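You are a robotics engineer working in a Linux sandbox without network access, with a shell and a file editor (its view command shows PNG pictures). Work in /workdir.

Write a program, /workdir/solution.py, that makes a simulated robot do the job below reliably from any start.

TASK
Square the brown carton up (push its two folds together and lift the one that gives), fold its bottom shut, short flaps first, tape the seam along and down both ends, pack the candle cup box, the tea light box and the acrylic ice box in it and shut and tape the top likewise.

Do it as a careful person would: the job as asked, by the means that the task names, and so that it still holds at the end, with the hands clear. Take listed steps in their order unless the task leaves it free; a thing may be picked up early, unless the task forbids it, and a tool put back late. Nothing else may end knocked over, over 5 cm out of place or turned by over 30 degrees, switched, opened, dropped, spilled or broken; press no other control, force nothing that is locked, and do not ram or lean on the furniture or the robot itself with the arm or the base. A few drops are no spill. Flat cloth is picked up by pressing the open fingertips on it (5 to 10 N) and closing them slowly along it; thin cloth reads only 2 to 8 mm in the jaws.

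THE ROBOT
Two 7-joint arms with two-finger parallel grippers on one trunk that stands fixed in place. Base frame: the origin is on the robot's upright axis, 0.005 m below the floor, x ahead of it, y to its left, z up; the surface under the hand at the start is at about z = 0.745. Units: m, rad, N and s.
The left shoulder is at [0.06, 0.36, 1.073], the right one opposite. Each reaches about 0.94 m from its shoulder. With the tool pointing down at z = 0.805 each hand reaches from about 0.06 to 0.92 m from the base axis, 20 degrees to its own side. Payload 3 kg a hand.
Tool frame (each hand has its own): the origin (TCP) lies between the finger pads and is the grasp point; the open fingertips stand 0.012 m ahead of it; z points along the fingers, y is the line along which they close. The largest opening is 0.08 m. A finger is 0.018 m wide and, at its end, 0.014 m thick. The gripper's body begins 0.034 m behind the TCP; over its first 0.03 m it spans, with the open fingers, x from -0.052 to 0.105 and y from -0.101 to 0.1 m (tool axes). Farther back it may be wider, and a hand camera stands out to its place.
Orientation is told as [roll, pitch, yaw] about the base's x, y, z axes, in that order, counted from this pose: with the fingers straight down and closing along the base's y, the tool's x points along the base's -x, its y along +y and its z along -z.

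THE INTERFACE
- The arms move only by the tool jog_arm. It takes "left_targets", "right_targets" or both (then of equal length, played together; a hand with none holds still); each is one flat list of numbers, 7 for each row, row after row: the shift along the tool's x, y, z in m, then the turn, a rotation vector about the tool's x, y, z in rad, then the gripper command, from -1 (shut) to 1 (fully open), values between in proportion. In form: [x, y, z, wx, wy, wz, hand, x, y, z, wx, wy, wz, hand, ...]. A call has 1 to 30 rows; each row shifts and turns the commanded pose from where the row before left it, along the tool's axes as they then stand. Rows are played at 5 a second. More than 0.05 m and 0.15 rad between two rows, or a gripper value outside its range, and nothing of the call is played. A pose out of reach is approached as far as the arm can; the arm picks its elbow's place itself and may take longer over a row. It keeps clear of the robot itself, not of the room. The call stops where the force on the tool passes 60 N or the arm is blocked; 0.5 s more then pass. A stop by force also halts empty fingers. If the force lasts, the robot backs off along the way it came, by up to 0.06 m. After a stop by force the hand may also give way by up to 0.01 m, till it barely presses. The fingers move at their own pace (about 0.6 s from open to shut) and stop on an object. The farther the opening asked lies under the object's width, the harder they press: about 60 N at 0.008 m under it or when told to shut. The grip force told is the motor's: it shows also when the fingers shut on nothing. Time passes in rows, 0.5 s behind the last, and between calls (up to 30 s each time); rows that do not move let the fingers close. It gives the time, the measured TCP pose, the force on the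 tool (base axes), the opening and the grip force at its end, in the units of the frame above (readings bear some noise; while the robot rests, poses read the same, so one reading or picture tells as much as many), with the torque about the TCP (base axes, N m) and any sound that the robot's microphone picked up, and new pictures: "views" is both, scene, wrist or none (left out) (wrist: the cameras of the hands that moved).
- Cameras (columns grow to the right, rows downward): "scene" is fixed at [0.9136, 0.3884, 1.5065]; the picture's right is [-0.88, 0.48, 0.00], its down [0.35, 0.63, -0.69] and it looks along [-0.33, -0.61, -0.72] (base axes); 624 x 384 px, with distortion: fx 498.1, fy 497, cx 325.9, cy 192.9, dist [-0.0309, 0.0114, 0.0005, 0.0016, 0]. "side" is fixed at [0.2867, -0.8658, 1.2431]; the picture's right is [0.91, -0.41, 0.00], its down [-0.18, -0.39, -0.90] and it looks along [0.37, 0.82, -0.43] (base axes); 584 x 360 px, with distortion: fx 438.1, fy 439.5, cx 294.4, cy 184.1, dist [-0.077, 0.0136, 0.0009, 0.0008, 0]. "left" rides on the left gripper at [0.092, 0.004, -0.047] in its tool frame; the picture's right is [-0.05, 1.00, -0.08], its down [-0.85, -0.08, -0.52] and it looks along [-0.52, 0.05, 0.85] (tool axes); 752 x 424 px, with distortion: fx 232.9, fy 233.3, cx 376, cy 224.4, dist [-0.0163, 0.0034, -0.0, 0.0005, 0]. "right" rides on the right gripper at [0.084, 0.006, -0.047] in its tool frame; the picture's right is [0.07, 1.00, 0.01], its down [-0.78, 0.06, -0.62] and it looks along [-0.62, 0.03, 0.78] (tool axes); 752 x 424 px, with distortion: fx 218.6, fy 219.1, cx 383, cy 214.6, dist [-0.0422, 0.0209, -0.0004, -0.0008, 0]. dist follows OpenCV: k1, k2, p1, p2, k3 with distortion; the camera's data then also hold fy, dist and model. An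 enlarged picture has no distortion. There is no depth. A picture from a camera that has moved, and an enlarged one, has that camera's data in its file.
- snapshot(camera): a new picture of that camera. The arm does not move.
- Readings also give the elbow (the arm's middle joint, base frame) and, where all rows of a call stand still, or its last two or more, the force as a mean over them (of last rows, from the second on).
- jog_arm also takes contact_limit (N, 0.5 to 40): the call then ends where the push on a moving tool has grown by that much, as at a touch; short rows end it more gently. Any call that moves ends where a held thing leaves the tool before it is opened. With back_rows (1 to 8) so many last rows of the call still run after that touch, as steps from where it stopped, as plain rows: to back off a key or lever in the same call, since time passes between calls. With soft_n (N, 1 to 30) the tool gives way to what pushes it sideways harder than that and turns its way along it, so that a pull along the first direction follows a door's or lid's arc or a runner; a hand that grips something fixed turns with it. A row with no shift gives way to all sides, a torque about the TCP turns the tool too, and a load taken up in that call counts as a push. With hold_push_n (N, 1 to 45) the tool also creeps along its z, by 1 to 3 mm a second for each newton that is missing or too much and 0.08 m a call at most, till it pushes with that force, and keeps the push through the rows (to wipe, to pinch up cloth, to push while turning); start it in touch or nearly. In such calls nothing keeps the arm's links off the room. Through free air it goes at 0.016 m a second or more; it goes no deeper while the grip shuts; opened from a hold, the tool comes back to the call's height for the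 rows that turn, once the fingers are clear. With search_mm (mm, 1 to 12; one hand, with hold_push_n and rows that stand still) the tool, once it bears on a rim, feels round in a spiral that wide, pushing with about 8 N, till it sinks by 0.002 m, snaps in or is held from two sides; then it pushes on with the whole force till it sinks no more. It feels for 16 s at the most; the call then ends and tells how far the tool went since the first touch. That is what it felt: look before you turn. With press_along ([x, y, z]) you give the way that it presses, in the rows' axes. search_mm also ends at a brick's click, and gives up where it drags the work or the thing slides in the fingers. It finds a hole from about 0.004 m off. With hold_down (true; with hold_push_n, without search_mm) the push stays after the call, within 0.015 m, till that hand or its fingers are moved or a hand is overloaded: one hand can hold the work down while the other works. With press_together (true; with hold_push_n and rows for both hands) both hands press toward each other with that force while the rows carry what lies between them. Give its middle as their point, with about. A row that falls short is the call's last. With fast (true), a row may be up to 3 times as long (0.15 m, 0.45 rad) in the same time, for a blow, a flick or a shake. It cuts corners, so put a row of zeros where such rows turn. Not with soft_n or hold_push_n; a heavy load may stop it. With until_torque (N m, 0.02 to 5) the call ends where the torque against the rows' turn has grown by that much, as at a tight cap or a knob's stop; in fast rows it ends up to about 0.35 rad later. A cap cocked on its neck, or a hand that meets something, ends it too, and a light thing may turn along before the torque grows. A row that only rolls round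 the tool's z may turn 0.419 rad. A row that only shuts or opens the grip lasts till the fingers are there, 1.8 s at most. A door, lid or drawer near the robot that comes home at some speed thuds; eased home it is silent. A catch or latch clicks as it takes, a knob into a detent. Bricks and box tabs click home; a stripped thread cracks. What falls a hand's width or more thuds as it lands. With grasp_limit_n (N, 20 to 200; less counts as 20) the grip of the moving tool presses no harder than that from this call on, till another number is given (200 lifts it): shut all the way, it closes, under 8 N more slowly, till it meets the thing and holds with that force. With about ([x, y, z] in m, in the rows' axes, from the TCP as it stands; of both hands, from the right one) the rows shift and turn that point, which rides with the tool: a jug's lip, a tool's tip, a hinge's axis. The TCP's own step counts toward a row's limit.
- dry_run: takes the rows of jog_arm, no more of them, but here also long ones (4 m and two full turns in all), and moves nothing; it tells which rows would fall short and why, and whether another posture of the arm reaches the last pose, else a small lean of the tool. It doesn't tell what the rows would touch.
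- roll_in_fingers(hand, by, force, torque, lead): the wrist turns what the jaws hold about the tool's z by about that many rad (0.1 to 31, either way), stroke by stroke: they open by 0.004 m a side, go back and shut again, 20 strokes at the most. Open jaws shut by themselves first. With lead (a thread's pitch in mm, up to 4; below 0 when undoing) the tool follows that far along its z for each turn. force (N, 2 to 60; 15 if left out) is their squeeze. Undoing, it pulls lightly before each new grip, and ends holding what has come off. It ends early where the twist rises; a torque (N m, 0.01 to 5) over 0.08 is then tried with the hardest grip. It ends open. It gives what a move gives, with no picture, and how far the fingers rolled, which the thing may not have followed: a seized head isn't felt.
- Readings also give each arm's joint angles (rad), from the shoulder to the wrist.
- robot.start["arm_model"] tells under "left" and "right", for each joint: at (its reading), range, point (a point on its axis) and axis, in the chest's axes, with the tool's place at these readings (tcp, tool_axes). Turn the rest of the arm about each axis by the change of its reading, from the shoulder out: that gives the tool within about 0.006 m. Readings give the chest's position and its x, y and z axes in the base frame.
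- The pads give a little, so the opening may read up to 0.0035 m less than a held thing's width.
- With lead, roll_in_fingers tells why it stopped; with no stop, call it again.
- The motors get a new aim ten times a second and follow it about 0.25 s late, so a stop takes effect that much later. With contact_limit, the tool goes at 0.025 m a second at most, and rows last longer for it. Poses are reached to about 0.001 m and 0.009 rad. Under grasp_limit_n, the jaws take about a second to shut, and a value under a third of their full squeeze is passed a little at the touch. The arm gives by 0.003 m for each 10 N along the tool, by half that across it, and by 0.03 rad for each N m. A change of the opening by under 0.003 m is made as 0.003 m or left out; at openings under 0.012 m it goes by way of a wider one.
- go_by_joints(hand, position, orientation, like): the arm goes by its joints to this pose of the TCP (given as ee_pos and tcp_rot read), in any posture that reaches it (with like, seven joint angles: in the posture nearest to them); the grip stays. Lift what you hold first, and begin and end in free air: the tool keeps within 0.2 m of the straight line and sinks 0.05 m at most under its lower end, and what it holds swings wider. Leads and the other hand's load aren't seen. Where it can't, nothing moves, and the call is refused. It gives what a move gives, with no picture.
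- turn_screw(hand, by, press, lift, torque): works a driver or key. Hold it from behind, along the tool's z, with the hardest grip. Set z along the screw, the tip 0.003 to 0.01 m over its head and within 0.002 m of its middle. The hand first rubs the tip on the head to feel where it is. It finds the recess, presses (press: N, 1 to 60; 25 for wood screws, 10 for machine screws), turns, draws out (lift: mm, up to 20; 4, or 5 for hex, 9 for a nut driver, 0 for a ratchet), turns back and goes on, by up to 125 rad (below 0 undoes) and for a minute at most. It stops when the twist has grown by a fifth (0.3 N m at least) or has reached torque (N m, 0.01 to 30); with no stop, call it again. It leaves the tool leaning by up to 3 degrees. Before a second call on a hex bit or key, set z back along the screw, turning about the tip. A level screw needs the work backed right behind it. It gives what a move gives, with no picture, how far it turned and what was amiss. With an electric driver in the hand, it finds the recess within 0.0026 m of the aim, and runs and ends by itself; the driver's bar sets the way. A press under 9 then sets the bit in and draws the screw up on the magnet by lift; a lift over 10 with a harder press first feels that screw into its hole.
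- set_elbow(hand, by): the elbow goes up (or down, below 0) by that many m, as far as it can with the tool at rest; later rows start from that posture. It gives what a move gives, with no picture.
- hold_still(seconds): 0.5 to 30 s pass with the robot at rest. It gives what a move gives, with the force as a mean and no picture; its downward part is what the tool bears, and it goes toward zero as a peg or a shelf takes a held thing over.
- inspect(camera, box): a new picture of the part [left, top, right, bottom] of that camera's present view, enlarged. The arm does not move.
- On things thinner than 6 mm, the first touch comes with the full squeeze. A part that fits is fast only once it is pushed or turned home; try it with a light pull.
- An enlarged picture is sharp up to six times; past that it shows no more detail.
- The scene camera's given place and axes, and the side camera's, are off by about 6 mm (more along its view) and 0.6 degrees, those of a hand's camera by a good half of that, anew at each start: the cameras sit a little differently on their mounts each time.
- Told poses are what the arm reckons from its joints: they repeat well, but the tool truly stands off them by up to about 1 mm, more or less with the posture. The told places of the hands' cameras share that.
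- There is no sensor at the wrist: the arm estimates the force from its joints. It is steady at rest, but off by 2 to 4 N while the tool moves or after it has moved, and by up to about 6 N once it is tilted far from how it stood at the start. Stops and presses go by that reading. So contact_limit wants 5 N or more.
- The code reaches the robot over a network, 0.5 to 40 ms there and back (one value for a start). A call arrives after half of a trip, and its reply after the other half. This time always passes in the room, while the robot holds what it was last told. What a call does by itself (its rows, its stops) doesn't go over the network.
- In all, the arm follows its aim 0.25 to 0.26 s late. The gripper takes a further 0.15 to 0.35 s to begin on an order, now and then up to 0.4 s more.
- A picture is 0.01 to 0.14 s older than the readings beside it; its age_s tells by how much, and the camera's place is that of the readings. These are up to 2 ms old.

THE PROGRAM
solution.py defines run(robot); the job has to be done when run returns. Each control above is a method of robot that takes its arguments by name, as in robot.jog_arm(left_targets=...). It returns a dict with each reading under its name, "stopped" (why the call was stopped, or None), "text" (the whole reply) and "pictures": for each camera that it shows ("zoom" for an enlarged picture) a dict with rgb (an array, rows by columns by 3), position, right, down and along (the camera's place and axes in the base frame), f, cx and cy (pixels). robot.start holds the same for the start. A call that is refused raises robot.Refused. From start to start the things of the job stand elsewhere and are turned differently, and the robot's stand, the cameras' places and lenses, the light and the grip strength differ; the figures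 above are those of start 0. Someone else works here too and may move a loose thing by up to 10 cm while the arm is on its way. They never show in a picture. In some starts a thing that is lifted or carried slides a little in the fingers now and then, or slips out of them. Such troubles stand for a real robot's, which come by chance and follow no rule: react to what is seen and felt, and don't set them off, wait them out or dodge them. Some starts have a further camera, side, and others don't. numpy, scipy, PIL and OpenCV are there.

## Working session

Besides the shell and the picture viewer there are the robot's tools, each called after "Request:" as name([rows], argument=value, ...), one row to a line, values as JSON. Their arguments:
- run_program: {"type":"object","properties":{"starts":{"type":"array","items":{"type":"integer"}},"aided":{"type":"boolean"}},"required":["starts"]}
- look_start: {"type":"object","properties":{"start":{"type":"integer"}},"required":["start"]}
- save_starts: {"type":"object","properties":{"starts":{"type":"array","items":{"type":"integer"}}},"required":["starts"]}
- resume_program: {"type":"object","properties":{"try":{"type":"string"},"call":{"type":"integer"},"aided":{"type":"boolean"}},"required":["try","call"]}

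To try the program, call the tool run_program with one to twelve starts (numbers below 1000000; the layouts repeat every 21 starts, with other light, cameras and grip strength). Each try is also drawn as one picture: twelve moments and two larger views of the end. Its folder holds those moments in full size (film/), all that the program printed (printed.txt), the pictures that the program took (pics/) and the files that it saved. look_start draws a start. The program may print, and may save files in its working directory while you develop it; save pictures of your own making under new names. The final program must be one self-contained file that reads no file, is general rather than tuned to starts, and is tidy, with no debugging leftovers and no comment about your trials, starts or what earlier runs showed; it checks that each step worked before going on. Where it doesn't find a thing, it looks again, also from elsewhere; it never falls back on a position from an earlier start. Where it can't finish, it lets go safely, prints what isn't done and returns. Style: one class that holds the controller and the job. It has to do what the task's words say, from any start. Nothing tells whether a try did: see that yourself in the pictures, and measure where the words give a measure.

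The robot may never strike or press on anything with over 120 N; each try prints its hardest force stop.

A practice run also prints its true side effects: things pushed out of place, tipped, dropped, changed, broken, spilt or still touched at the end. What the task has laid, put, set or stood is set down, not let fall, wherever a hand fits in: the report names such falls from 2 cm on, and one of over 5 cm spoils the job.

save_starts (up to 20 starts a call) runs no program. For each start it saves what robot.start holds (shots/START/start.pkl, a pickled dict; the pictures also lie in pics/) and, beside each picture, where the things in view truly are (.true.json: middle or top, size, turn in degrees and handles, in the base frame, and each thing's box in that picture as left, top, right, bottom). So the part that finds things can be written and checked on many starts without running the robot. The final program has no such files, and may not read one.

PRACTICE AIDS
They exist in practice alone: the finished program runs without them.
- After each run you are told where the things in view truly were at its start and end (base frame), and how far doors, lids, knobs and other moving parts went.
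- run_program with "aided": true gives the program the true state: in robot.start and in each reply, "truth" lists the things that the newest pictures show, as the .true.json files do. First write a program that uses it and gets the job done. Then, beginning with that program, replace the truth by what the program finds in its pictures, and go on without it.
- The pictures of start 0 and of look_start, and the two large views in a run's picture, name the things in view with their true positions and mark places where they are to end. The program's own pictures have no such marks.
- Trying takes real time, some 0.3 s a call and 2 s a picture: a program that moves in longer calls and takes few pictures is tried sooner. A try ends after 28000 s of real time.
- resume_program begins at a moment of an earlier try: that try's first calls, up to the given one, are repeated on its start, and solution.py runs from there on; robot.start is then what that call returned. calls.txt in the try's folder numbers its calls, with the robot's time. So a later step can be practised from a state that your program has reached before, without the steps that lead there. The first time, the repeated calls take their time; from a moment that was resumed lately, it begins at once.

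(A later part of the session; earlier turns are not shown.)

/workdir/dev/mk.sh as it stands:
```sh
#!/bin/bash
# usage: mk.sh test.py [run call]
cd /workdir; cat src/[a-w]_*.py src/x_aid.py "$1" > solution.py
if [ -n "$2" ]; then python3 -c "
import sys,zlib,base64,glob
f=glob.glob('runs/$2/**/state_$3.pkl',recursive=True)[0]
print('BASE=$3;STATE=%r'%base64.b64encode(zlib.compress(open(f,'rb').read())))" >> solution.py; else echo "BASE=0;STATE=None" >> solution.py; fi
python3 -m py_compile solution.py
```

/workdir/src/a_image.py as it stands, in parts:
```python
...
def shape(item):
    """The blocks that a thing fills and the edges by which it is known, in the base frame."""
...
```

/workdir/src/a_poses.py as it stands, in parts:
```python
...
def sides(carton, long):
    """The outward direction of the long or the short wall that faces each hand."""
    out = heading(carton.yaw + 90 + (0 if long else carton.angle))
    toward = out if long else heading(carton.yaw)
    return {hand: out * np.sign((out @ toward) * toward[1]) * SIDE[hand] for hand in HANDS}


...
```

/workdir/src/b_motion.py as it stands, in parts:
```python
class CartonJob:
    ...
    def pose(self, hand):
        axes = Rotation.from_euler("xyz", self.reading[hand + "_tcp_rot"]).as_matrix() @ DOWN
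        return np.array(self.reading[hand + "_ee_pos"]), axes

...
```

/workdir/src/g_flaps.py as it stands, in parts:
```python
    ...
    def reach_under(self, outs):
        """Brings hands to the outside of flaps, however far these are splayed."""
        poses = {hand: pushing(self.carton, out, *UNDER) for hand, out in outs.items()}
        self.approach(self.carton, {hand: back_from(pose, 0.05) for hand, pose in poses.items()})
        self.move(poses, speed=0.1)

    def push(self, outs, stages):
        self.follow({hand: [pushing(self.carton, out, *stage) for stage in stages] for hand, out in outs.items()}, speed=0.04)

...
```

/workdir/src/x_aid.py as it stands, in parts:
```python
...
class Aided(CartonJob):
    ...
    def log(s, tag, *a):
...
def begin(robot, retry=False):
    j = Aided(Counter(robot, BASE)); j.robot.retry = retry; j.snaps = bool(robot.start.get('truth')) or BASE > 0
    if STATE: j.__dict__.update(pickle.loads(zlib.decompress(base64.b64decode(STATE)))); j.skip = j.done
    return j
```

Request:
run_program(starts=[0,11], aided=true)

```text
start 0: the program ran to its end; ended at 326 s after 139 calls; force stops 0; side effects: none; picture: runs/055_start0/film.png
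truly, at the start (base frame, m): brown carton middle [0.578, -0.151, 0.747], turned -114.0 degrees; candle cup box middle [0.765, 0.006, 0.766], turned -137.0 degrees; brown carton inside top [0.537, -0.133, 0.816], turned -114.0 degrees; tea light box middle [0.529, 0.085, 0.764], turned 107.0 degrees; acrylic ice box middle [0.431, 0.057, 0.765], turned -87.0 degrees; brown carton back top flap middle [0.601, -0.309, 0.755], turned to 0.0 degrees (shut 90.0, open 0.0); brown carton right top flap middle [0.587, -0.333, 0.749], turned to -0.0 degrees (shut 90.0, open 0.0); brown carton back wall middle [0.523, -0.275, 0.755], turned to 178.0 degrees (shut 90.0, open 0.0); brown carton right wall middle [0.512, -0.3, 0.749], turned to 2.0 degrees (shut 90.0, open 0.0); red tape gun middle [0.661, -0.464, 0.774], turned 61.0 degrees; brown carton front top flap middle [0.655, -0.185, 0.747], turned to 0.0 degrees (shut 90.0, open 0.0); brown carton left top flap middle [0.663, -0.158, 0.753], turned to 0.0 degrees (shut 90.0, open 0.0); brown carton back bottom flap middle [0.445, -0.241, 0.755], turned to 0.0 degrees (shut 90.0, open 0.0); brown carton left wall middle [0.589, -0.126, 0.753], turned to 2.0 degrees (shut 90.0, open 0.0); brown carton right bottom flap middle [0.438, -0.267, 0.749], turned to -0.0 degrees (shut 90.0, open 0.0); brown carton front bottom flap middle [0.5, -0.117, 0.747], turned to 0.0 degrees (shut 90.0, open 0.0)
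truly, at the end (base frame, m): brown carton middle [0.48, -0.064, 0.864], turned -23.0 degrees; candle cup box middle [0.765, 0.006, 0.766], turned -137.0 degrees; tea light box middle [0.758, 0.191, 0.764], turned 17.0 degrees; acrylic ice box middle [0.372, 0.116, 0.765], turned -86.0 degrees; brown carton front bottom flap middle [0.48, -0.064, 0.949], turned to -0.5 degrees (shut 90.0, open 0.0); brown carton back bottom flap middle [0.582, 0.029, 0.949], turned to -0.4 degrees (shut 90.0, open 0.0); brown carton left bottom flap middle [0.441, 0.025, 0.945], turned to -5.4 degrees (shut 90.0, open 0.0); brown carton right bottom flap middle [0.621, -0.059, 0.945], turned to -5.4 degrees (shut 90.0, open 0.0); brown carton back wall middle [0.582, 0.029, 0.864], turned to 115.2 degrees (shut 90.0, open 0.0); brown carton left wall middle [0.443, 0.022, 0.864], turned to 64.8 degrees (shut 90.0, open 0.0); brown carton right wall middle [0.62, -0.056, 0.864], turned to 64.8 degrees (shut 90.0, open 0.0); brown carton front top flap middle [0.48, -0.063, 0.779], turned to 1.0 degrees (shut 90.0, open 0.0); brown carton back top flap middle [0.582, 0.029, 0.779], turned to 0.7 degrees (shut 90.0, open 0.0); brown carton left top flap middle [0.442, 0.023, 0.783], turned to -1.2 degrees (shut 90.0, open 0.0); brown carton right top flap middle [0.62, -0.057, 0.783], turned to -1.2 degrees (shut 90.0, open 0.0); red tape gun middle [0.661, -0.464, 0.774], turned 61.0 degrees
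truly, parts that move: brown carton back top flap turns from 90 (shut) to 0 (open) degrees: 0 at the start, -0.9 to 3.9 on the way, 0.7 at the end; brown carton right top flap turns from 90 (shut) to 0 (open) degrees: -0 at the start, -1.5 to 0.7 on the way, -1.2 at the end; brown carton back wall turns from 90 (shut) to 0 (open) degrees: 178 at the start, 45 to 178 on the way, 115.2 at the end; brown carton right wall turns from 90 (shut) to 0 (open) degrees: 2 at the start, 2 to 135 on the way, 64.8 at the end; brown carton front top flap turns from 90 (shut) to 0 (open) degrees: 0 at the start, 0 to 2.6 on the way, 1 at the end; brown carton left top flap turns from 90 (shut) to 0 (open) degrees: 0 at the start, -1.2 to 0 on the way, -1.2 at the end; brown carton back bottom flap turns from 90 (shut) to 0 (open) degrees: 0 at the start, -9.9 to 6.8 on the way, -0.4 at the end; brown carton left wall turns from 90 (shut) to 0 (open) degrees: 2 at the start, 2 to 135 on the way, 64.8 at the end
Trouble: the carton is not to be seen
Stopped (no retry). Not done: folding the bottom shut; taping the bottom; turning the carton over; packing the candle cup box; packing the tea light box; packing the acrylic ice box; folding the top shut; taping the top; putting the tape gun back.

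start 11: the program ran to its end; ended at 205 s after 82 calls; force stops 0; side effects: none; picture: runs/055_start11/film.png
truly, at the start (base frame, m): brown carton middle [0.671, -0.113, 0.742], turned -52.0 degrees; candle cup box middle [0.545, 0.049, 0.761], turned 116.0 degrees; brown carton inside top [0.636, -0.141, 0.811], turned -52.0 degrees; tea light box middle [0.427, 0.02, 0.759], turned -131.0 degrees; acrylic ice box middle [0.681, 0.115, 0.76], turned -74.0 degrees; brown carton back bottom flap middle [0.689, -0.272, 0.751], turned to 0.0 degrees (shut 90.0, open 0.0); brown carton right bottom flap middle [0.709, -0.291, 0.744], turned to -0.0 degrees (shut 90.0, open 0.0); brown carton front bottom flap middle [0.605, -0.166, 0.742], turned to 0.0 degrees (shut 90.0, open 0.0); brown carton left bottom flap middle [0.591, -0.142, 0.748], turned to 0.0 degrees (shut 90.0, open 0.0); brown carton back wall middle [0.755, -0.219, 0.751], turned to 178.0 degrees (shut 90.0, open 0.0); brown carton right wall middle [0.773, -0.241, 0.744], turned to 2.0 degrees (shut 90.0, open 0.0); brown carton left wall middle [0.654, -0.092, 0.748], turned to 2.0 degrees (shut 90.0, open 0.0); brown carton back top flap middle [0.822, -0.166, 0.751], turned to 0.0 degrees (shut 90.0, open 0.0); brown carton right top flap middle [0.836, -0.19, 0.744], turned to -0.0 degrees (shut 90.0, open 0.0); brown carton front top flap middle [0.738, -0.061, 0.742], turned to 0.0 degrees (shut 90.0, open 0.0); brown carton left top flap middle [0.718, -0.041, 0.748], turned to 0.0 degrees (shut 90.0, open 0.0)
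truly, at the end (base frame, m): brown carton middle [0.649, -0.056, 0.742], turned -79.0 degrees; candle cup box middle [0.695, 0.307, 0.761], turned 26.0 degrees; brown carton inside top [0.605, -0.065, 0.811], turned -79.0 degrees; tea light box middle [0.397, 0.068, 0.759], turned -131.0 degrees; acrylic ice box middle [0.546, 0.192, 0.76], turned -164.0 degrees; brown carton back bottom flap middle [0.591, -0.205, 0.751], turned to 0.0 degrees (shut 90.0, open 0.0); brown carton right bottom flap middle [0.601, -0.232, 0.744], turned to -0.0 degrees (shut 90.0, open 0.0); brown carton front bottom flap middle [0.566, -0.073, 0.742], turned to 0.0 degrees (shut 90.0, open 0.0); brown carton left bottom flap middle [0.564, -0.045, 0.748], turned to 0.0 degrees (shut 90.0, open 0.0); brown carton back wall middle [0.675, -0.189, 0.751], turned to 178.0 degrees (shut 90.0, open 0.0); brown carton right wall middle [0.68, -0.216, 0.744], turned to 2.0 degrees (shut 90.0, open 0.0); brown carton left wall middle [0.644, -0.029, 0.748], turned to 2.0 degrees (shut 90.0, open 0.0); brown carton back top flap middle [0.758, -0.172, 0.751], turned to 0.0 degrees (shut 90.0, open 0.0); brown carton right top flap middle [0.76, -0.2, 0.744], turned to -0.0 degrees (shut 90.0, open 0.0); brown carton front top flap middle [0.733, -0.04, 0.742], turned to 0.0 degrees (shut 90.0, open 0.0); brown carton left top flap middle [0.723, -0.014, 0.748], turned to 0.0 degrees (shut 90.0, open 0.0)
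truly, parts that move: brown carton back bottom flap turns from 90 (shut) to 0 (open) degrees: 0 at the start, 0 to 0 on the way, 0 at the end; brown carton right bottom flap turns from 90 (shut) to 0 (open) degrees: -0 at the start, -0 to -0 on the way, -0 at the end; brown carton front bottom flap turns from 90 (shut) to 0 (open) degrees: 0 at the start, 0 to 0 on the way, 0 at the end; brown carton left bottom flap turns from 90 (shut) to 0 (open) degrees: 0 at the start, 0 to 0 on the way, 0 at the end; brown carton back wall turns from 90 (shut) to 0 (open) degrees: 178 at the start, 178 to 178 on the way, 178 at the end; brown carton right wall turns from 90 (shut) to 0 (open) degrees: 2 at the start, 2 to 2 on the way, 2 at the end; brown carton left wall turns from 90 (shut) to 0 (open) degrees: 2 at the start, 2 to 2 on the way, 2 at the end; brown carton back top flap turns from 90 (shut) to 0 (open) degrees: 0 at the start, 0 to 0 on the way, 0 at the end
Trouble: the carton does not slide
Stopped (no retry). Not done: squaring the carton up; folding the bottom shut; taping the bottom; turning the carton over; packing the candle cup box; packing the tea light box; packing the acrylic ice box; folding the top shut; taping the top; putting the tape gun back.
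```

```bash
cd /workdir && cat runs/055_start0/log.txt | cut -c1-230; echo; cat runs/055_start11/log.txt | cut -c1-230; cat tmp/o1.txt
```

```text
  [11] ["stopped in row 14 (left hand): the force on the tool changed by as much as was asked; the commanded pose now lies on the row's line, as far along as the tool go"]
== 12 step 1 survey t=47
12 work: [ 0.56  -0.016  0.   ] {True: 0, False: -90} [0.19 0.02]
14 found: tea light box off [ 1. -1.  1.] yaw 0.5 support 0.93
16 approach: tea light box off [ 1. -1.  1.] yaw 0.5 | there off [ 1. -2.  1.] yaw 0.4 | gain 0.00
23 load: tea light box off [-3. -1. -2.] yaw -0.1 pitch -0.9 shift [-1.8  0.   2.5] support 0.59 gap 0.0413
27 lowered: [-0.0003  0.0003 -0.0016] L[ 0.4 -0.1  0.4] R[-0.5  0.3  1.3] | th 2.0  mid [ 0.55  -0.213  0.751] yaw -113.7 T [ 0.92 -0.4  -0.  ]
32 found: acrylic ice box off [-0. -0.  1.] yaw 1.7 support 0.84
35 approach: acrylic ice box off [-0. -0.  1.] yaw 1.7 | there off [-1. -1.  1.] yaw 0.2 | gain 0.03
42 load: acrylic ice box off [-0.  0. -0.] yaw 0.6 pitch 1.0 shift [-0.7  0.   1.9] support 0.76 gap 0.0496
46 lowered: [ 0.001   0.0006 -0.0012] L[ 0.2  0.9 -0.4] R[-0.6 -1.2  1.8] | th 2.0  mid [ 0.55  -0.213  0.751] yaw -113.8 T [ 0.92 -0.4  -0.  ]
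== 49 step 2 make_room_to_open t=129
51 found: carton off [-1.  1.  0.] yaw 0.2 ang 2.0 support 0.54
53 approach: carton off [-1.  1.  0.] yaw 0.2 ang 2.0 | there off [ 1. -1.  0.] yaw -0.3 ang 2.0 | gain 0.00
  [55] ["stopped in row 6 (right hand): the force on the tool changed by as much as was asked; the commanded pose now lies on the row's line, as far along as the tool go"]
58 slid:  L[ 0.3 -0.2  1.2] R[ 0.6 -3.2  6.5] | th 2.0  mid [ 0.547 -0.195  0.751] yaw -118.4 T [ 0.88 -0.48 -0.  ]
61 found: carton off [-1.  1.  0.] yaw 0.2 ang 2.0 support 0.54
== 61 step 3 lay_out t=150
63 approach: carton off [-1.  1.  0.] yaw 0.2 ang 2.0 | there off [4. 1. 0.] yaw 0.1 ang 2.0 | gain -0.00
68 at folds:  L[2.1 1.9 2.1] R[-1.1 -1.3  0.8] | th 2.0  mid [ 0.547 -0.195  0.751] yaw -118.1 T [ 0.88 -0.47 -0.  ]
71 pressed:  L[ 9.1 15.8  3. ] R[ -8.7 -16.4   1.7] | th 2.0  mid [ 0.549 -0.194  0.751] yaw -118.1 T [ 0.88 -0.47 -0.  ]
74 6:  L[ 9.2 16.3  2.5] R[ -8.6 -15.2   0.6] | th 4.8  mid [ 0.549 -0.194  0.754] yaw -118.2 T [ 0.88 -0.47 -0.  ]
77 opened:  L[0.4 3.4 0.3] R[-1.8 -3.4  1.9] | th 87.2  mid [ 0.575 -0.144  0.819] yaw -118.4 T [ 0.88 -0.48  0.  ]
84 found: carton off [-0.  1.  0.] yaw -0.3 ang 33.1 support 0.55
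== 84 step 4 open_up t=195
86 approach: carton off [-0.  1.  0.] yaw -0.3 ang 33.1 | there off [-1.  0.  0.] yaw -0.2 ang 33.8 | gain 0.01
92 hanging:  L[-0.5  1.4  0.4] R[-0.6 -1.6 -0.5] | th 30.3  mid [ 0.534 -0.008  0.883] yaw -90.6 T [-0.21  0.05 -0.98]
97 found: carton off [-1. -1.  1.] yaw -0.2 ang 30.7 support 0.51
97 carton: off [-1. -1.  1.] yaw -0.1 ang 30.4 folds [ 0. -3. -4.  1.] || th 30.7  mid [ 0.512 -0.015  0.864] yaw -90.2 T [-0.  0. -1.]
== 97 step 5 stand_up t=220
99 approach: carton off [-1. -1.  1.] yaw -0.1 ang 30.4 | there off [1. 0. 1.] yaw -0.4 ang 30.9 | gain 0.00
111 found: carton off [-0. -0.  0.] yaw -0.1 ang 86.2 support 0.49
111 carton: off [-0. -0.  0.] yaw -0.1 ang 86.5 folds [-10.  -4. -11.  -1.] || th 86.3 lb=-12 rb=-10 mid [ 0.566 -0.012  0.864] yaw -87.4 T [ 0. -0. -1.]
113 approach: carton off [-0. -0.  0.] yaw -0.1 ang 86.5 | there off [-0.  0.  0.] yaw -0.1 ang 86.3 | gain 0.01
124 found: carton off [0. 0. 0.] yaw -0.0 ang 88.2 support 0.49
124 carton: off [0. 0. 0.] yaw -0.0 ang 88.2 folds [-11.  -3. -10.  -1.] || th 88.3 lb=-11 rb=-11 mid [ 0.559 -0.016  0.864] yaw -88.4 T [-0. -0. -1.]
== 124 step 6 shear t=290
126 approach: carton off [0. 0. 0.] yaw -0.0 ang 88.2 | there off [1. 1. 0.] yaw -0.4 ang 89.1 | gain -0.16
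130 shorts pushed:  L[-0.6  0.4  2.4] R[0.7 1.3 0.5] | th 49.4 lb=-5 rb=-5 mid [ 0.544 -0.018  0.864] yaw -21.8 T [-0. -0. -1.]
135 found: carton off [ 149. -129.    0.] yaw -36.6 ang 90.8 support 0.29
137 found: carton off [-24.  15.   0.] yaw -0.8 ang 91.3 support 0.32
139 trouble:  L[0.  0.6 0.2] R[-0.5  1.4  0.9] | th 64.8 lb=-5 rb=-5 mid [ 0.531 -0.017  0.864] yaw -23.4 T [-0.  0. -1.]
TROUBLE find:825 < find_carton:838 < fold_short_flaps:1191 the carton is not to be seen

  [11] ["stopped in row 14 (right hand): the force on the tool changed by as much as was asked; the commanded pose now lies on the row's line, as far along as the tool g"]
== 12 step 1 survey t=48
12 work: [ 0.576 -0.016  0.   ] {True: 0, False: -90} [0.17 0.01]
14 found: candle cup box off [-2.  1.  1.] yaw 0.5 support 0.84
16 approach: candle cup box off [-2.  1.  1.] yaw 0.5 | there off [-0. -1.  1.] yaw 0.1 | gain 0.00
23 load: candle cup box off [-1. -2. -1.] yaw 0.5 pitch 0.3 shift [-3.5  0.   1.6] support 0.59 gap 0.0512
  [25] ["stopped in row 3 (left hand): the force on the tool changed by as much as was asked; the commanded pose now lies on the row's line, as far along as the tool got"]
27 lowered: [ 0.0002  0.0005 -0.0015] L[-1.4  1.3 -0.1] R[0.5 0.2 1.3] | th 2.0  mid [ 0.713 -0.166  0.746] yaw -51.7 T [ 0.79  0.62 -0.  ]
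32 found: tea light box off [-2.  1.  1.] yaw 0.2 support 0.91
34 approach: tea light box off [-2.  1.  1.] yaw 0.2 | there off [-1. -1.  1.] yaw 0.2 | gain -0.01
41 load: tea light box off [-2. -1. -2.] yaw -0.6 pitch 0.4 shift [-1.9 -0.   2.2] support 0.79 gap 0.0413
45 lowered: [ 0.0006  0.0007 -0.0022] L[-0.5  0.3 -0.4] R[ 1.  -0.6  0. ] | th 2.0  mid [ 0.713 -0.166  0.746] yaw -51.7 T [ 0.78  0.62 -0.  ]
50 found: acrylic ice box off [-3.  0.  2.] yaw 0.2 support 0.84
52 approach: acrylic ice box off [-3.  0.  2.] yaw 0.2 | there off [-0. -2.  2.] yaw 0.1 | gain -0.02
59 load: acrylic ice box off [-2. -1. -1.] yaw 0.0 pitch -0.4 shift [-4.3  0.   1.8] support 0.74 gap 0.0494
63 lowered: [ 0.0006  0.0003 -0.0013] L[-0.6 -1.   0.3] R[-0.8 -1.1  1.1] | th 2.0  mid [ 0.713 -0.166  0.746] yaw -51.7 T [ 0.78  0.62 -0.  ]
== 66 step 2 make_room_to_open t=171
70 found: carton off [-0.  2.  1.] yaw 0.1 ang 2.0 support 0.45
72 approach: carton off [-0.  2.  1.] yaw 0.1 ang 2.0 | there off [0. 1. 1.] yaw -0.0 ang 2.0 | gain -0.01
  [74] ["stopped in row 5 (right hand): the force on the tool changed by as much as was asked; the commanded pose now lies on the row's line, as far along as the tool go"]
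77 slid:  L[ 0.3  0.1 -1.8] R[1.5 0.2 5.2] | th 2.0  mid [ 0.662 -0.123  0.746] yaw -78.9 T [0.98 0.19 0.  ]
80 found: carton off [-0.  1.  1.] yaw 0.1 ang 2.0 support 0.44
82 trouble:  L[ 0.1 -0.7 -2.5] R[ 0.9 -0.5  0.5] | th 2.0  mid [ 0.662 -0.123  0.746] yaw -78.9 T [0.98 0.19 0.  ]
TROUBLE require:54 < lay_out:1065 the carton does not slide
0 [ 0.56 -0.02] [0, -90]  [0.19 0.02] can tea acr | | 27s
1 [ 0.59 -0.03] [0, -90]  [0.17 0.03] can tea acr | | 29s
2 [ 0.61 -0.02] [0, -90]  [0.18 0.03] !!there is no room for the candle cup box 10s
3 [ 0.56 -0.02] [0, -90]  [0.18 0.01] acr can(slide) tea | tea | 57s
4 [ 0.58 -0.02] [0, -90]  [0.17 0.01] can tea acr | tap(slide) | tea(slide) tea 51s
5 [ 0.59 -0.02] [0, -90]  [0.18 0.03] can acr | tap(slide) tea | 40s
6 [ 0.56 -0.02] [0, -90]  [0.18 0.01] can tea | tap(slide) acr | 43s
7 [ 0.62 -0.13] [0, -90]  [0.33 0.09] can tea | tap(slide) !!there is no room for the candle cup box 29s
8 [0.56 0.  ] [0, -90]  [0.2  0.01] can tea | tap(slide) acr(slide) | 32s
10 [0.51 0.16] [10, -90]  [0.4  0.12] can tea acr | tap(slide) | acr(slide) 39s
9 [ 0.58 -0.05] [0, -90]  [0.25 0.05] can tea acr | tap(slide) acr | can(slide) can 50s
12 [ 0.59 -0.03] [0, -90]  [0.16 0.03] can tea acr | tap(slide) | 36s
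11 [ 0.58 -0.02] [0, -90]  [0.17 0.01] can tea acr | acr | 40s
14 [0.48 0.06] [10, -90]  [0.47 0.08] can tea acr | | 42s
13 [ 0.61 -0.02] [0, -90]  [0.27 0.09] can tea acr | tap | 50s
15 [ 0.61 -0.05] [0, -90]  [0.2  0.05] can tea acr | tap(slide) !!there is no room for the candle cup box 33s
16 [0.61 0.02] [0, -80]  [0.23 0.08] tea acr can(slide) can | | 25s
17 [0.56 0.02] [0, -90]  [0.27 0.03] can tea acr | | 34s
18 [0.45 0.06] [5, -90]  [0.4  0.08] can tea acr | | 41s
19 [0.51 0.02] [0, -90]  [0.34 0.03] can tea | | acr(slide) 26s
20 [ 0.59 -0.03] [0, -90]  [0.18 0.04] tea | tap(slide) acr | 19s
```

View /workdir/runs/055_start0/film.png

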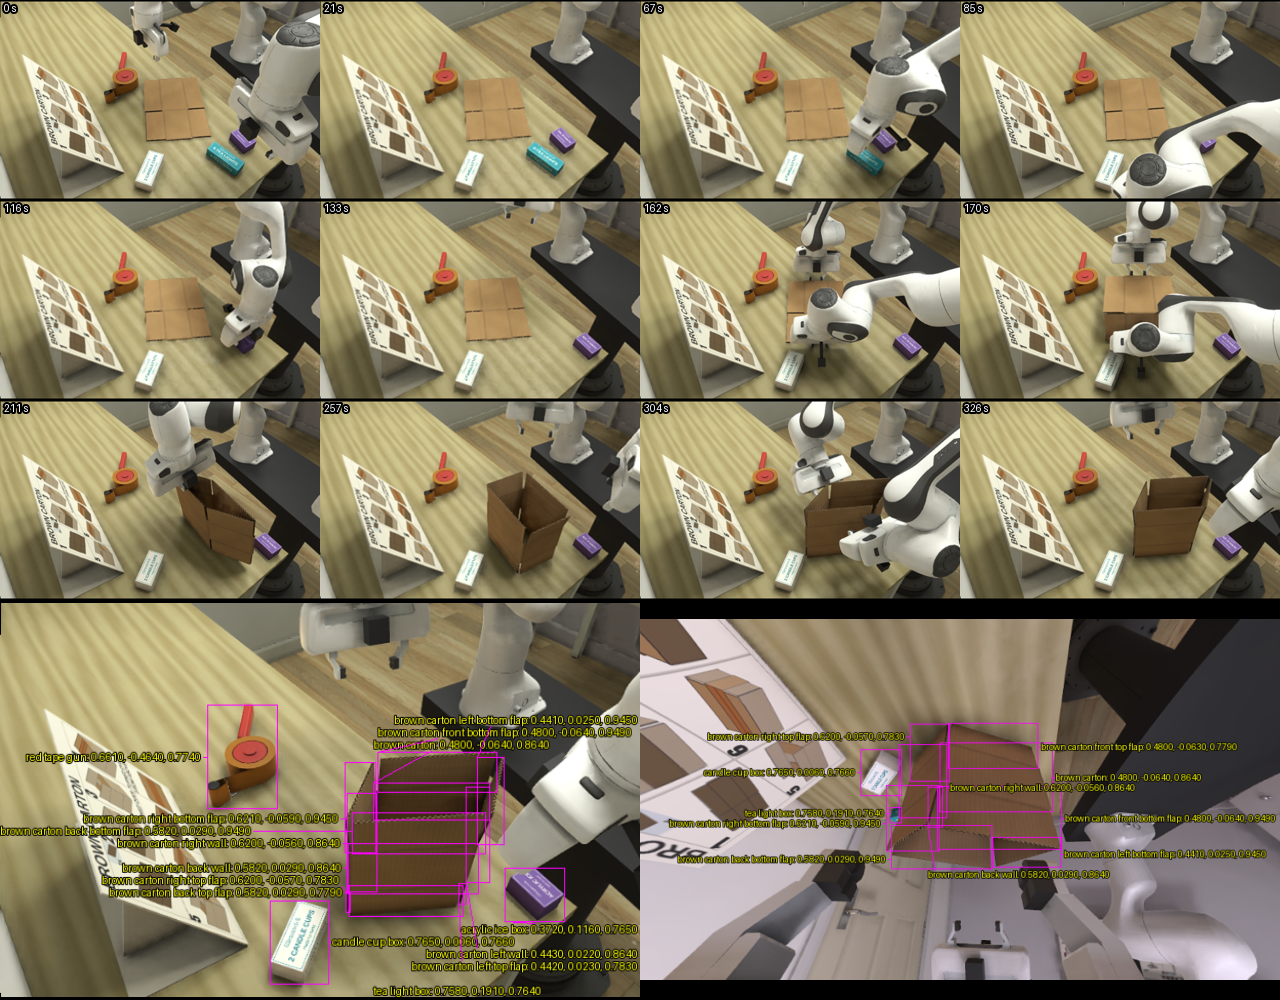

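```bash
cd /workdir && cat old/e_flaps.py | head -120; ls runs/055_start0/pics | tail -22; cat mont.py
```

```text
    # ------------------------------------------------------------------ flaps

    def sides(self, long):
        """The outward direction of the long or the short wall that faces each hand."""
        out = heading(self.carton.yaw + (90 if long else 0))
        return {hand: out * np.sign(out[1]) * SIDE[hand] for hand in HANDS}

    def hinge(self, out):
        """The middle of the upper hinge of the wall that faces `out`."""
        long = abs(out @ heading(self.carton.yaw)) < 0.5
        return self.carton.middle + (out * WIDTH / 2 + UP * LONG_HINGE if long else out * LENGTH / 2 + UP * SHORT_HINGE)

    @staticmethod
    def on_flap(hinge, out, splay, camera, tilt=None):
        """The pose that holds a flap which is splayed outward by so many degrees."""
        return hinge + slant(out, splay) * 0.05, frame(-slant(out, splay if tilt is None else tilt), camera)

    def pinch(self, flaps, splay, tilt):
        """Takes hold of flaps, hand: (hinge, outward direction, side of the camera)."""
        poses = {hand: self.on_flap(hinge, out, splay, camera, tilt) for hand, (hinge, out, camera) in flaps.items()}
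        self.travel({hand: (p - axes[:, 2] * 0.07, axes, jaws(0.06)) for hand, (p, axes) in poses.items()})
        self.move(poses, speed=0.08)
        self.move({hand: (*self.on_flap(hinge, out, tilt, camera), jaws(0.02))
                   for hand, (hinge, out, camera) in flaps.items()}, speed=0.05)
        self.settle(flaps, SHUT)
        self.settle(flaps)
        if not all(0.0015 < self.gap(hand) < 0.006 for hand in flaps):
            raise Trouble("a flap is not in the fingers")

    def let_go(self, hands):
        self.settle(hands, jaws(0.045))
        self.withdraw(hands, 0.07)

    def held(self, hand, out):
        """What pinch needs to know of the flap on the wall that faces `out`."""
        along = np.cross(UP, out)
        toward = -X if abs(along[0]) > 0.5 else -Y * SIDE[hand]
        return self.hinge(out), out, along * np.sign(along @ toward)

    def bend(self, flaps, stages):
        """Bends pinched flaps through (splay, lift) stages."""
        self.follow({hand: [self.on_flap(hinge + UP * lift, out, splay, camera) for splay, lift in stages]
                     for hand, (hinge, out, camera) in flaps.items()}, speed=0.1, spin=0.5)

    def splay(self, long):
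        """Bends two opposite flaps outward till they stay there, and keeps hold of them."""
        flaps = {hand: self.held(hand, out) for hand, out in self.sides(long).items()}
        self.pinch(flaps, 0, 35 if long else 22)
        self.bend(flaps, [(45, 0), (60, 0.01), (75, 0.03), (90, 0.05), (107, 0.08),
                          (90, 0.06), (70, 0.03), (55, 0.01), (55, 0.001)])
        return flaps

    def swivel(self, yaw, splay=0):
        """Turns the carton clockwise to `yaw` by its near flap and slides it to the work place. Keeps hold of the flap."""
        near = max((heading(self.carton.yaw + angle) for angle in (0, 90, 180, 270)), key=lambda out: -out[0])
        hinge, out, camera = flap = self.hinge(near), near, np.cross(near, UP)
        self.pinch({"left": flap}, splay, 12)
        start, goal = self.carton.middle, np.r_[self.place, self.carton.middle[2]]
        by, way = -90 + wrap(yaw - self.carton.yaw + 90, 180), []
        for share in np.linspace(0, 1, int(abs(by) / 8) + 2):
            spun = turn(UP, by * share)
            flap = start + (goal - start) * share + spun @ (hinge - start), spun @ out, spun @ camera
            way.append(self.on_flap(flap[0] + UP * 0.001, flap[1], 12, flap[2]))
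        self.follow({"left": way}, speed=0.08, spin=0.5)
        self.carton.middle, self.carton.yaw = goal, yaw
        return flap

    def pushing(self, out, fold, radius, tilt):
        """The pose whose fingertips touch a flap, folded inward by `fold`, at `radius` from its hinge."""
        axes, normal = lean(out, tilt), slant(out, 90 - fold)
        tip = min(FINGERTIP @ axes.T, key=lambda point: point @ normal)
        return self.hinge(out) + slant(out, -fold) * radius + normal * BOARD - tip, axes, jaws(0.052)

    def holding_shorts(self, hand, height):
        """The pose whose open fingertips stand over both short flaps, so high over their shut place."""
        out = heading(self.carton.yaw + 90)
        out *= np.sign(out @ (Y * SIDE[hand] - X))
        position = self.carton.middle + out * 0.03 + UP * (SHORT_HINGE + BOARD + 0.012 + height)
        return position, frame(-UP, out), OPEN

    def reach_under(self, sides):
        """Brings hands to the outside of flaps, however far these are splayed."""
        poses = {hand: self.pushing(out, -62, 0.052, 62) for hand, out in sides.items()}
        self.travel({hand: (p - axes[:, 2] * 0.05, axes, grip) for hand, (p, axes, grip) in poses.items()})
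        self.move(poses, speed=0.1)

    def fold_short_flaps(self):
        sides = self.sides(long=False)
        stages = [(-30, 0.052, 48), (0, 0.05, 44), (30, 0.04, 50), (60, 0.024, 57), (90, 0.02, 57), (105, 0.019, 57),
                  (115, 0.018, 55), (90, 0.02, 57), (50, 0.022, 57)]
        self.reach_under(sides)
        self.follow({hand: [self.pushing(out, *stage) for stage in stages] for hand, out in sides.items()}, speed=0.04)
        self.withdraw(HANDS, 0.06)
        self.home(*HANDS)
        self.note("shorts pushed")
        self.travel({"right": self.holding_shorts("right", 0.06)})
        self.move({"right": self.holding_shorts("right", -0.028)}, speed=0.04)
        self.note("overbent")
        self.move({"right": self.holding_shorts("right", 0.06)}, speed=0.08)
        self.home("right")

    def fold_long_flaps(self):
        """Folds the long flaps over the short ones."""
        sides = self.sides(long=True)
        self.travel({"right": self.holding_shorts("right", 0.06)})
        self.move({"right": self.holding_shorts("right", -0.03)}, speed=0.05)
        self.reach_under({"left": sides["left"]})
        stages = [((-30, 0.055, 46), -0.03), ((0, 0.058, 40), -0.03), ((20, 0.055, 40), -0.03), ((33, 0.052, 41), -0.03),
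                  ((45, 0.05, 43), -0.012), ((70, 0.042, 44), -0.006), ((92, 0.035, 44), -0.006), ((98, 0.035, 44), -0.006)]
        self.follow({"left": [self.pushing(sides["left"], *stage) for stage, _ in stages],
                     "right": [self.holding_shorts("right", height) for _, height in stages]}, speed=0.04)
        self.note("left long")
        self.move({"right": self.holding_shorts("right", 0.12)}, speed=0.1)
        self.reach_under({"right": sides["right"]})
        stages = [(-30, 0.055, 44), (0, 0.058, 36), (20, 0.055, 36), (45, 0.048, 38), (70, 0.04, 38), (93, 0.035, 38),
                  (98, 0.035, 38)]
        self.follow({"right": [self.pushing(sides["right"], *stage) for stage in stages]}, speed=0.04)
        self.note("right long")
        self.follow({hand: [self.pushing(out, fold, 0.037, 42) for fold in (80, 65, 45, 35)] for hand, out in sides.items()},
                    speed=0.04)
149_right.json
149_right.png
151_left.json
151_left.png
151_right.json
151_right.png
155_scene.json
155_scene.png
156_side.json
156_side.png
161_left.json
161_left.png
161_right.json
161_right.png
164_left.json
164_left.png
164_right.json
164_right.png
165_scene.json
165_scene.png
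166_side.json
166_side.png
import sys,cv2,numpy as np,os
# usage: mont.py cols width files...
cols=int(sys.argv[1]); W=int(sys.argv[2]); fs=sys.argv[3:]
ims=[cv2.imread(f) for f in fs]
ims=[cv2.resize(i,(W,int(i.shape[0]*W/i.shape[1])),interpolation=cv2.INTER_AREA if i.shape[1]>W else cv2.INTER_CUBIC) for i in ims]
for i,f in zip(ims,fs): cv2.putText(i,os.path.basename(f)[:-4],(4,14),0,0.5,(0,0,255),1,cv2.LINE_AA)
rows=[]
for k in range(0,len(ims),cols):
    r=ims[k:k+cols]; H=max(i.shape[0] for i in r)
    r=[np.pad(i,((0,H-i.shape[0]),(0,0),(0,0))) for i in r]
    r=np.hstack(r); rows.append(np.pad(r,((0,0),(0,W*cols-r.shape[1]),(0,0))))
cv2.imwrite('/workdir/tmp/a.png',np.vstack(rows))
```

```bash
cd /workdir && ls runs/055_start0/pics | tail -44 | grep png | tr '\n' ' '; sed -n 120,135p runs/055_start0/calls.txt | cut -c1-200; cd runs/055_start0/pics; python3 /workdir/mont.py 2 640 149_left.png 149_right.png 151_left.png 151_right.png 155_scene.png 156_side.png
```

```text
111_scene.png 112_side.png 117_left.png 117_right.png 120_left.png 120_right.png 134_left.png 134_right.png 136_left.png 136_right.png 149_left.png 149_right.png 151_left.png 151_right.png 155_scene.png 156_side.png 161_left.png 161_right.png 164_left.png 164_right.png 165_scene.png 166_side.png 120 282.9 s jog_arm
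121 284.6 s jog_arm
122 285.9 s jog_arm
123 288.8 s jog_arm
124 289.9 s jog_arm
125 297.1 s jog_arm
126 298.2 s jog_arm
127 300.3 s jog_arm
128 304.2 s jog_arm
129 304.2 s snapshot
130 304.2 s snapshot
131 311.7 s hold_still
132 313.0 s jog_arm
133 314.1 s jog_arm
134 317.8 s jog_arm
135 318.9 s jog_arm
```

View /workdir/tmp/a.png

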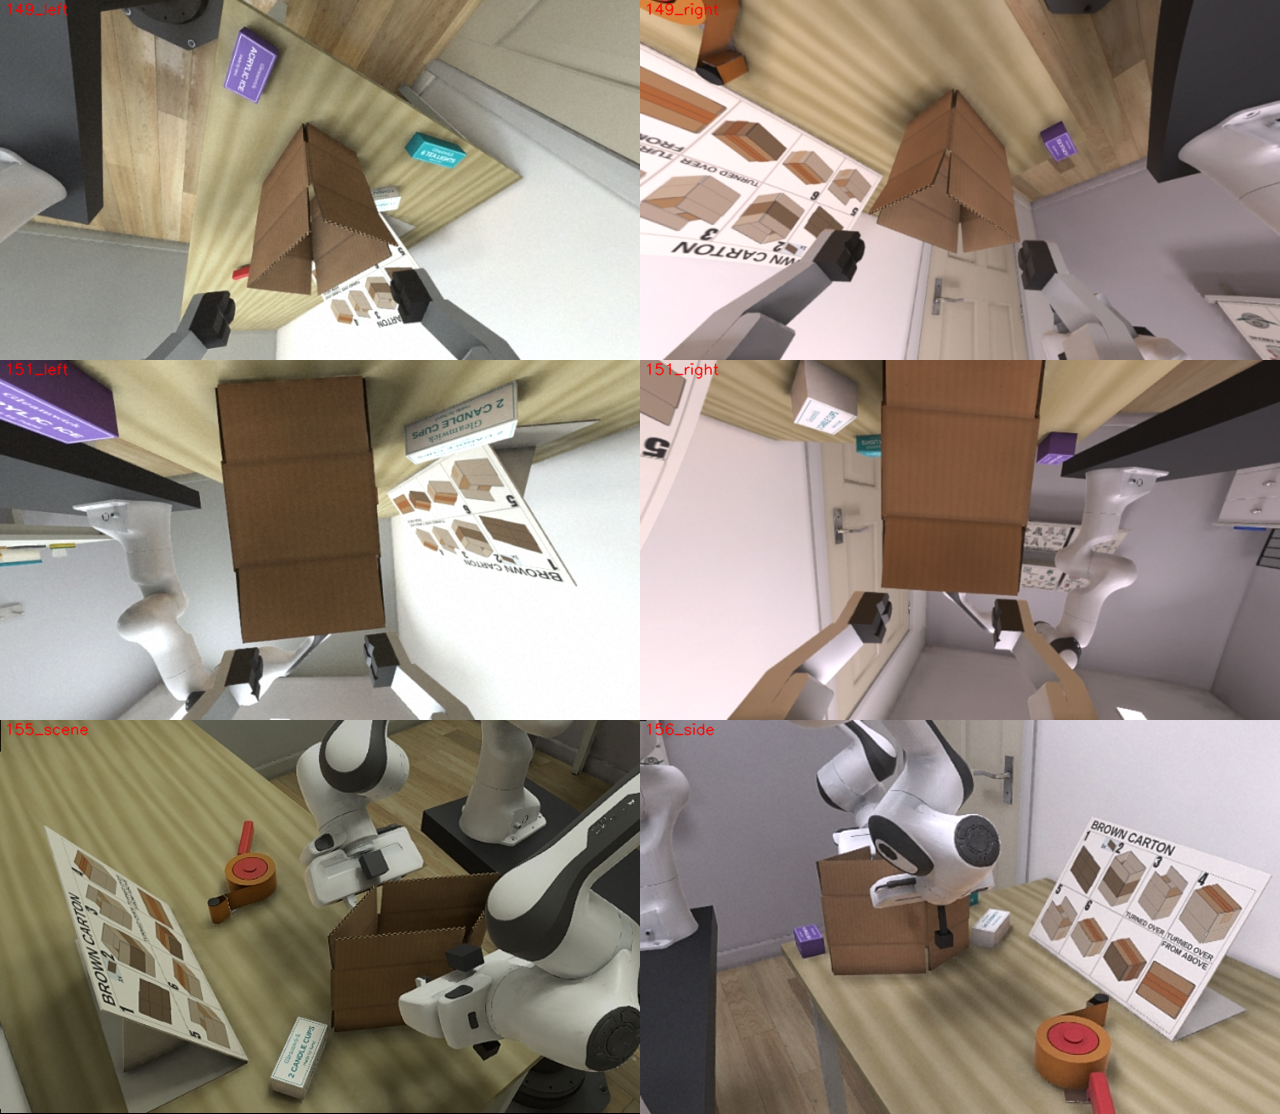

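```bash
cd /workdir && cat > dev/t6.py <<'E'

def run(robot):
    j=begin(robot); outs=sides(j.carton,False); j.reach_under(outs); j.log('under')
    for st in [(-30, 0.052, 48), (0, 0.05, 44),(15,0.045,47), (30, 0.04, 50),(45,0.032,53), (60, 0.024, 57), (90, 0.02, 57), (105, 0.019, 57),(122, 0.018, 55)]:
        j.push(outs,[st]); j.log(str(st),j.pose('left')[0],j.pose('right')[0])
E
dev/mk.sh dev/t6.py 055_start0 124
```

```text
(no output)
```

Request:
resume_program(try="055_start0", call=124, aided=true)

```text
start 0: the program ran to its end; ended at 306 s after 32 calls; force stops 0; side effects: carton back bottom is still touched; carton front bottom is still touched; picture: runs/056_start0/film.png
truly, at the start (base frame, m): brown carton middle [0.578, -0.151, 0.747], turned -114.0 degrees; candle cup box middle [0.765, 0.006, 0.766], turned -137.0 degrees; brown carton inside top [0.537, -0.133, 0.816], turned -114.0 degrees; tea light box middle [0.529, 0.085, 0.764], turned 107.0 degrees; acrylic ice box middle [0.431, 0.057, 0.765], turned -87.0 degrees; brown carton back top flap middle [0.601, -0.309, 0.755], turned to 0.0 degrees (shut 90.0, open 0.0); brown carton right top flap middle [0.587, -0.333, 0.749], turned to -0.0 degrees (shut 90.0, open 0.0); brown carton back wall middle [0.523, -0.275, 0.755], turned to 178.0 degrees (shut 90.0, open 0.0); brown carton right wall middle [0.512, -0.3, 0.749], turned to 2.0 degrees (shut 90.0, open 0.0); red tape gun middle [0.661, -0.464, 0.774], turned 61.0 degrees; brown carton front top flap middle [0.655, -0.185, 0.747], turned to 0.0 degrees (shut 90.0, open 0.0); brown carton left top flap middle [0.663, -0.158, 0.753], turned to 0.0 degrees (shut 90.0, open 0.0); brown carton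 back bottom flap middle [0.445, -0.241, 0.755], turned to 0.0 degrees (shut 90.0, open 0.0); brown carton left wall middle [0.589, -0.126, 0.753], turned to 2.0 degrees (shut 90.0, open 0.0); brown carton right bottom flap middle [0.438, -0.267, 0.749], turned to -0.0 degrees (shut 90.0, open 0.0); brown carton front bottom flap middle [0.5, -0.117, 0.747], turned to 0.0 degrees (shut 90.0, open 0.0)
truly, at the end (base frame, m): brown carton middle [0.507, -0.061, 0.864], turned -12.0 degrees; candle cup box middle [0.768, 0.01, 0.766], turned -140.0 degrees; tea light box middle [0.758, 0.191, 0.764], turned 17.0 degrees; acrylic ice box middle [0.372, 0.116, 0.765], turned -86.0 degrees; brown carton back bottom flap middle [0.611, 0.03, 0.949], turned to -0.4 degrees (shut 90.0, open 0.0); brown carton front bottom flap middle [0.507, -0.062, 0.949], turned to -1.1 degrees (shut 90.0, open 0.0); brown carton back wall middle [0.611, 0.03, 0.864], turned to 128.0 degrees (shut 90.0, open 0.0); brown carton right bottom flap middle [0.656, -0.04, 0.945], turned to -6.9 degrees (shut 90.0, open 0.0); brown carton left bottom flap middle [0.462, 0.009, 0.945], turned to -7.0 degrees (shut 90.0, open 0.0); brown carton right wall middle [0.653, -0.036, 0.864], turned to 52.0 degrees (shut 90.0, open 0.0); brown carton left wall middle [0.465, 0.005, 0.864], turned to 52.0 degrees (shut 90.0, open 0.0); brown carton back top flap middle [0.61, 0.029, 0.779], turned to 0.8 degrees (shut 90.0, open 0.0); brown carton front top flap middle [0.507, -0.061, 0.779], turned to 0.8 degrees (shut 90.0, open 0.0); brown carton right top flap middle [0.653, -0.037, 0.783], turned to -1.2 degrees (shut 90.0, open 0.0); brown carton left top flap middle [0.464, 0.006, 0.783], turned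 to -1.2 degrees (shut 90.0, open 0.0); red tape gun middle [0.661, -0.464, 0.774], turned 61.0 degrees
truly, parts that move: brown carton back top flap turns from 90 (shut) to 0 (open) degrees: 0 at the start, -0.9 to 3.9 on the way, 0.8 at the end; brown carton right top flap turns from 90 (shut) to 0 (open) degrees: -0 at the start, -1.5 to 0.7 on the way, -1.2 at the end; brown carton back wall turns from 90 (shut) to 0 (open) degrees: 178 at the start, 45 to 178 on the way, 128 at the end; brown carton right wall turns from 90 (shut) to 0 (open) degrees: 2 at the start, 2 to 135 on the way, 52 at the end; brown carton front top flap turns from 90 (shut) to 0 (open) degrees: 0 at the start, 0 to 2.6 on the way, 0.8 at the end; brown carton left top flap turns from 90 (shut) to 0 (open) degrees: 0 at the start, -1.2 to 0 on the way, -1.2 at the end; brown carton back bottom flap turns from 90 (shut) to 0 (open) degrees: 0 at the start, -9.9 to 6.8 on the way, -0.4 at the end; brown carton left wall turns from 90 (shut) to 0 (open) degrees: 2 at the start, 2 to 135 on the way, 52 at the end
```

```bash
cd /workdir && cat runs/056*/log.txt | cut -c1-230
```

```text
126 approach: carton off [0. 0. 0.] yaw -0.0 ang 88.2 | there off [1. 1. 0.] yaw -0.4 ang 89.0 | gain -0.22
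129 under:  L[-0.1  0.1 -0.3] R[-1.5  1.2  0.2] | th 88.3 lb=-11 rb=-11 mid [ 0.559 -0.016  0.864] yaw -88.4 T [-0. -0. -1.]
132 (-30, 0.052, 48): [0.5563 0.1212 0.9542] [ 0.5614 -0.1532  0.9533] L[-0.4  0.3  0.6] R[0.1 1.1 0.6] | th 88.3 lb=-11 rb=-11 mid [ 0.559 -0.016  0.864] yaw -88.4 T [-0. -0. -1.]
135 (0, 0.05, 44): [0.556  0.0958 0.9621] [ 0.5609 -0.1273  0.9611] L[-1.   1.4  0.9] R[ 0.  -0.8  0.4] | th 75.0 rb=-2 mid [ 0.553 -0.015  0.864] yaw -75.1 T [-0. -0. -1.]
138 (15, 0.045, 47): [0.5563 0.084  0.9587] [ 0.5616 -0.1155  0.9585] L[ 0.  -0.3  0.3] R[-0.3  0.4  0.4] | th 58.6 lb=-6 rb=-6 mid [ 0.548 -0.018  0.864] yaw -46.4 T [-0. -0. -1.]
141 (30, 0.04, 50): [0.5565 0.0753 0.9496] [ 0.561  -0.1068  0.95  ] L[0.4 0.7 0.7] R[0.6 0.5 1.5] | th 51.7 lb=-6 rb=-6 mid [ 0.546 -0.019  0.864] yaw -33.6 T [ 0. -0. -1.]
144 (45, 0.032, 53): [0.5565 0.0645 0.948 ] [ 0.562  -0.096   0.9478] L[0.8 1.4 0.3] R[ 0.3 -0.3  0.3] | th 43.4 lb=-6 rb=-6 mid [ 0.556 -0.016  0.864] yaw -22.0 T [-0. -0. -1.]
147 (60, 0.024, 57): [0.5562 0.0668 0.9377] [ 0.5615 -0.0975  0.9378] L[-0.5  0.1  0. ] R[0.9 1.3 0.2] | th 47.3 lb=-7 rb=-6 mid [ 0.558 -0.015  0.864] yaw -19.1 T [ 0.  0. -1.]
150 (90, 0.02, 57): [0.5562 0.0628 0.9272] [ 0.5612 -0.0938  0.9267] L[0.2 0.1 0.7] R[0.7 0.9 0.2] | th 47.4 lb=-7 rb=-7 mid [ 0.558 -0.015  0.864] yaw -14.5 T [-0.  0. -1.]
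153 (105, 0.019, 57): [0.5562 0.0627 0.9224] [ 0.5611 -0.0941  0.9213] L[0.4 0.  1. ] R[0.1 1.2 0. ] | th 49.2 lb=-7 rb=-7 mid [ 0.559 -0.016  0.864] yaw -12.1 T [ 0.  0. -1.]
156 (122, 0.018, 55): [0.5562 0.0651 0.9168] [ 0.5621 -0.0964  0.9166] L[ 1.9 -0.7  1.2] R[ 0.2  1.6 -0.3] | th 52.0 lb=-7 rb=-7 mid [ 0.559 -0.016  0.864] yaw -11.8 T [-0. -0. -1.]
```

```bash
cd /workdir/runs/056_start0/pics; ls | grep png | tr '\n' ' '; cat > /workdir/crop.py <<'E'
import sys,cv2,numpy as np,os
# usage: crop.py cols scale x0,y0,x1,y1 files... [x0,y0,x1,y1 files...]
cols=int(sys.argv[1]); S=float(sys.argv[2]); ims=[]
for a in sys.argv[3:]:
    if not a.endswith('png'): x0,y0,x1,y1=map(int,a.split(',')); continue
    i=cv2.resize(cv2.imread(a)[y0:y1,x0:x1],None,fx=S,fy=S,interpolation=cv2.INTER_CUBIC); cv2.putText(i,os.path.basename(a)[:-4],(4,14),0,0.5,(0,0,255),1,cv2.LINE_AA); ims.append(i)
H=max(i.shape[0] for i in ims); W=max(i.shape[1] for i in ims); ims=[np.pad(i,((0,H-i.shape[0]),(0,W-i.shape[1]),(0,0))) for i in ims]
while len(ims)%cols: ims.append(ims[0]*0)
cv2.imwrite('/workdir/tmp/a.png',np.vstack([np.hstack(ims[k:k+cols]) for k in range(0,len(ims),cols)]))
E
python3 /workdir/crop.py 3 2 290,80,540,340 $(ls *scene.png | sed -n 3,5p) 60,60,310,300 $(ls *side.png | sed -n 3,5p)
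```

```text
153_left.png 153_right.png 155_left.png 155_right.png 158_scene.png 159_side.png 161_scene.png 162_side.png 164_scene.png 165_side.png 167_scene.png 168_side.png 170_scene.png 171_side.png 173_scene.png 174_side.png 176_scene.png 177_side.png 179_scene.png 180_side.png 182_scene.png 183_side.png 185_scene.png 186_side.png 
```

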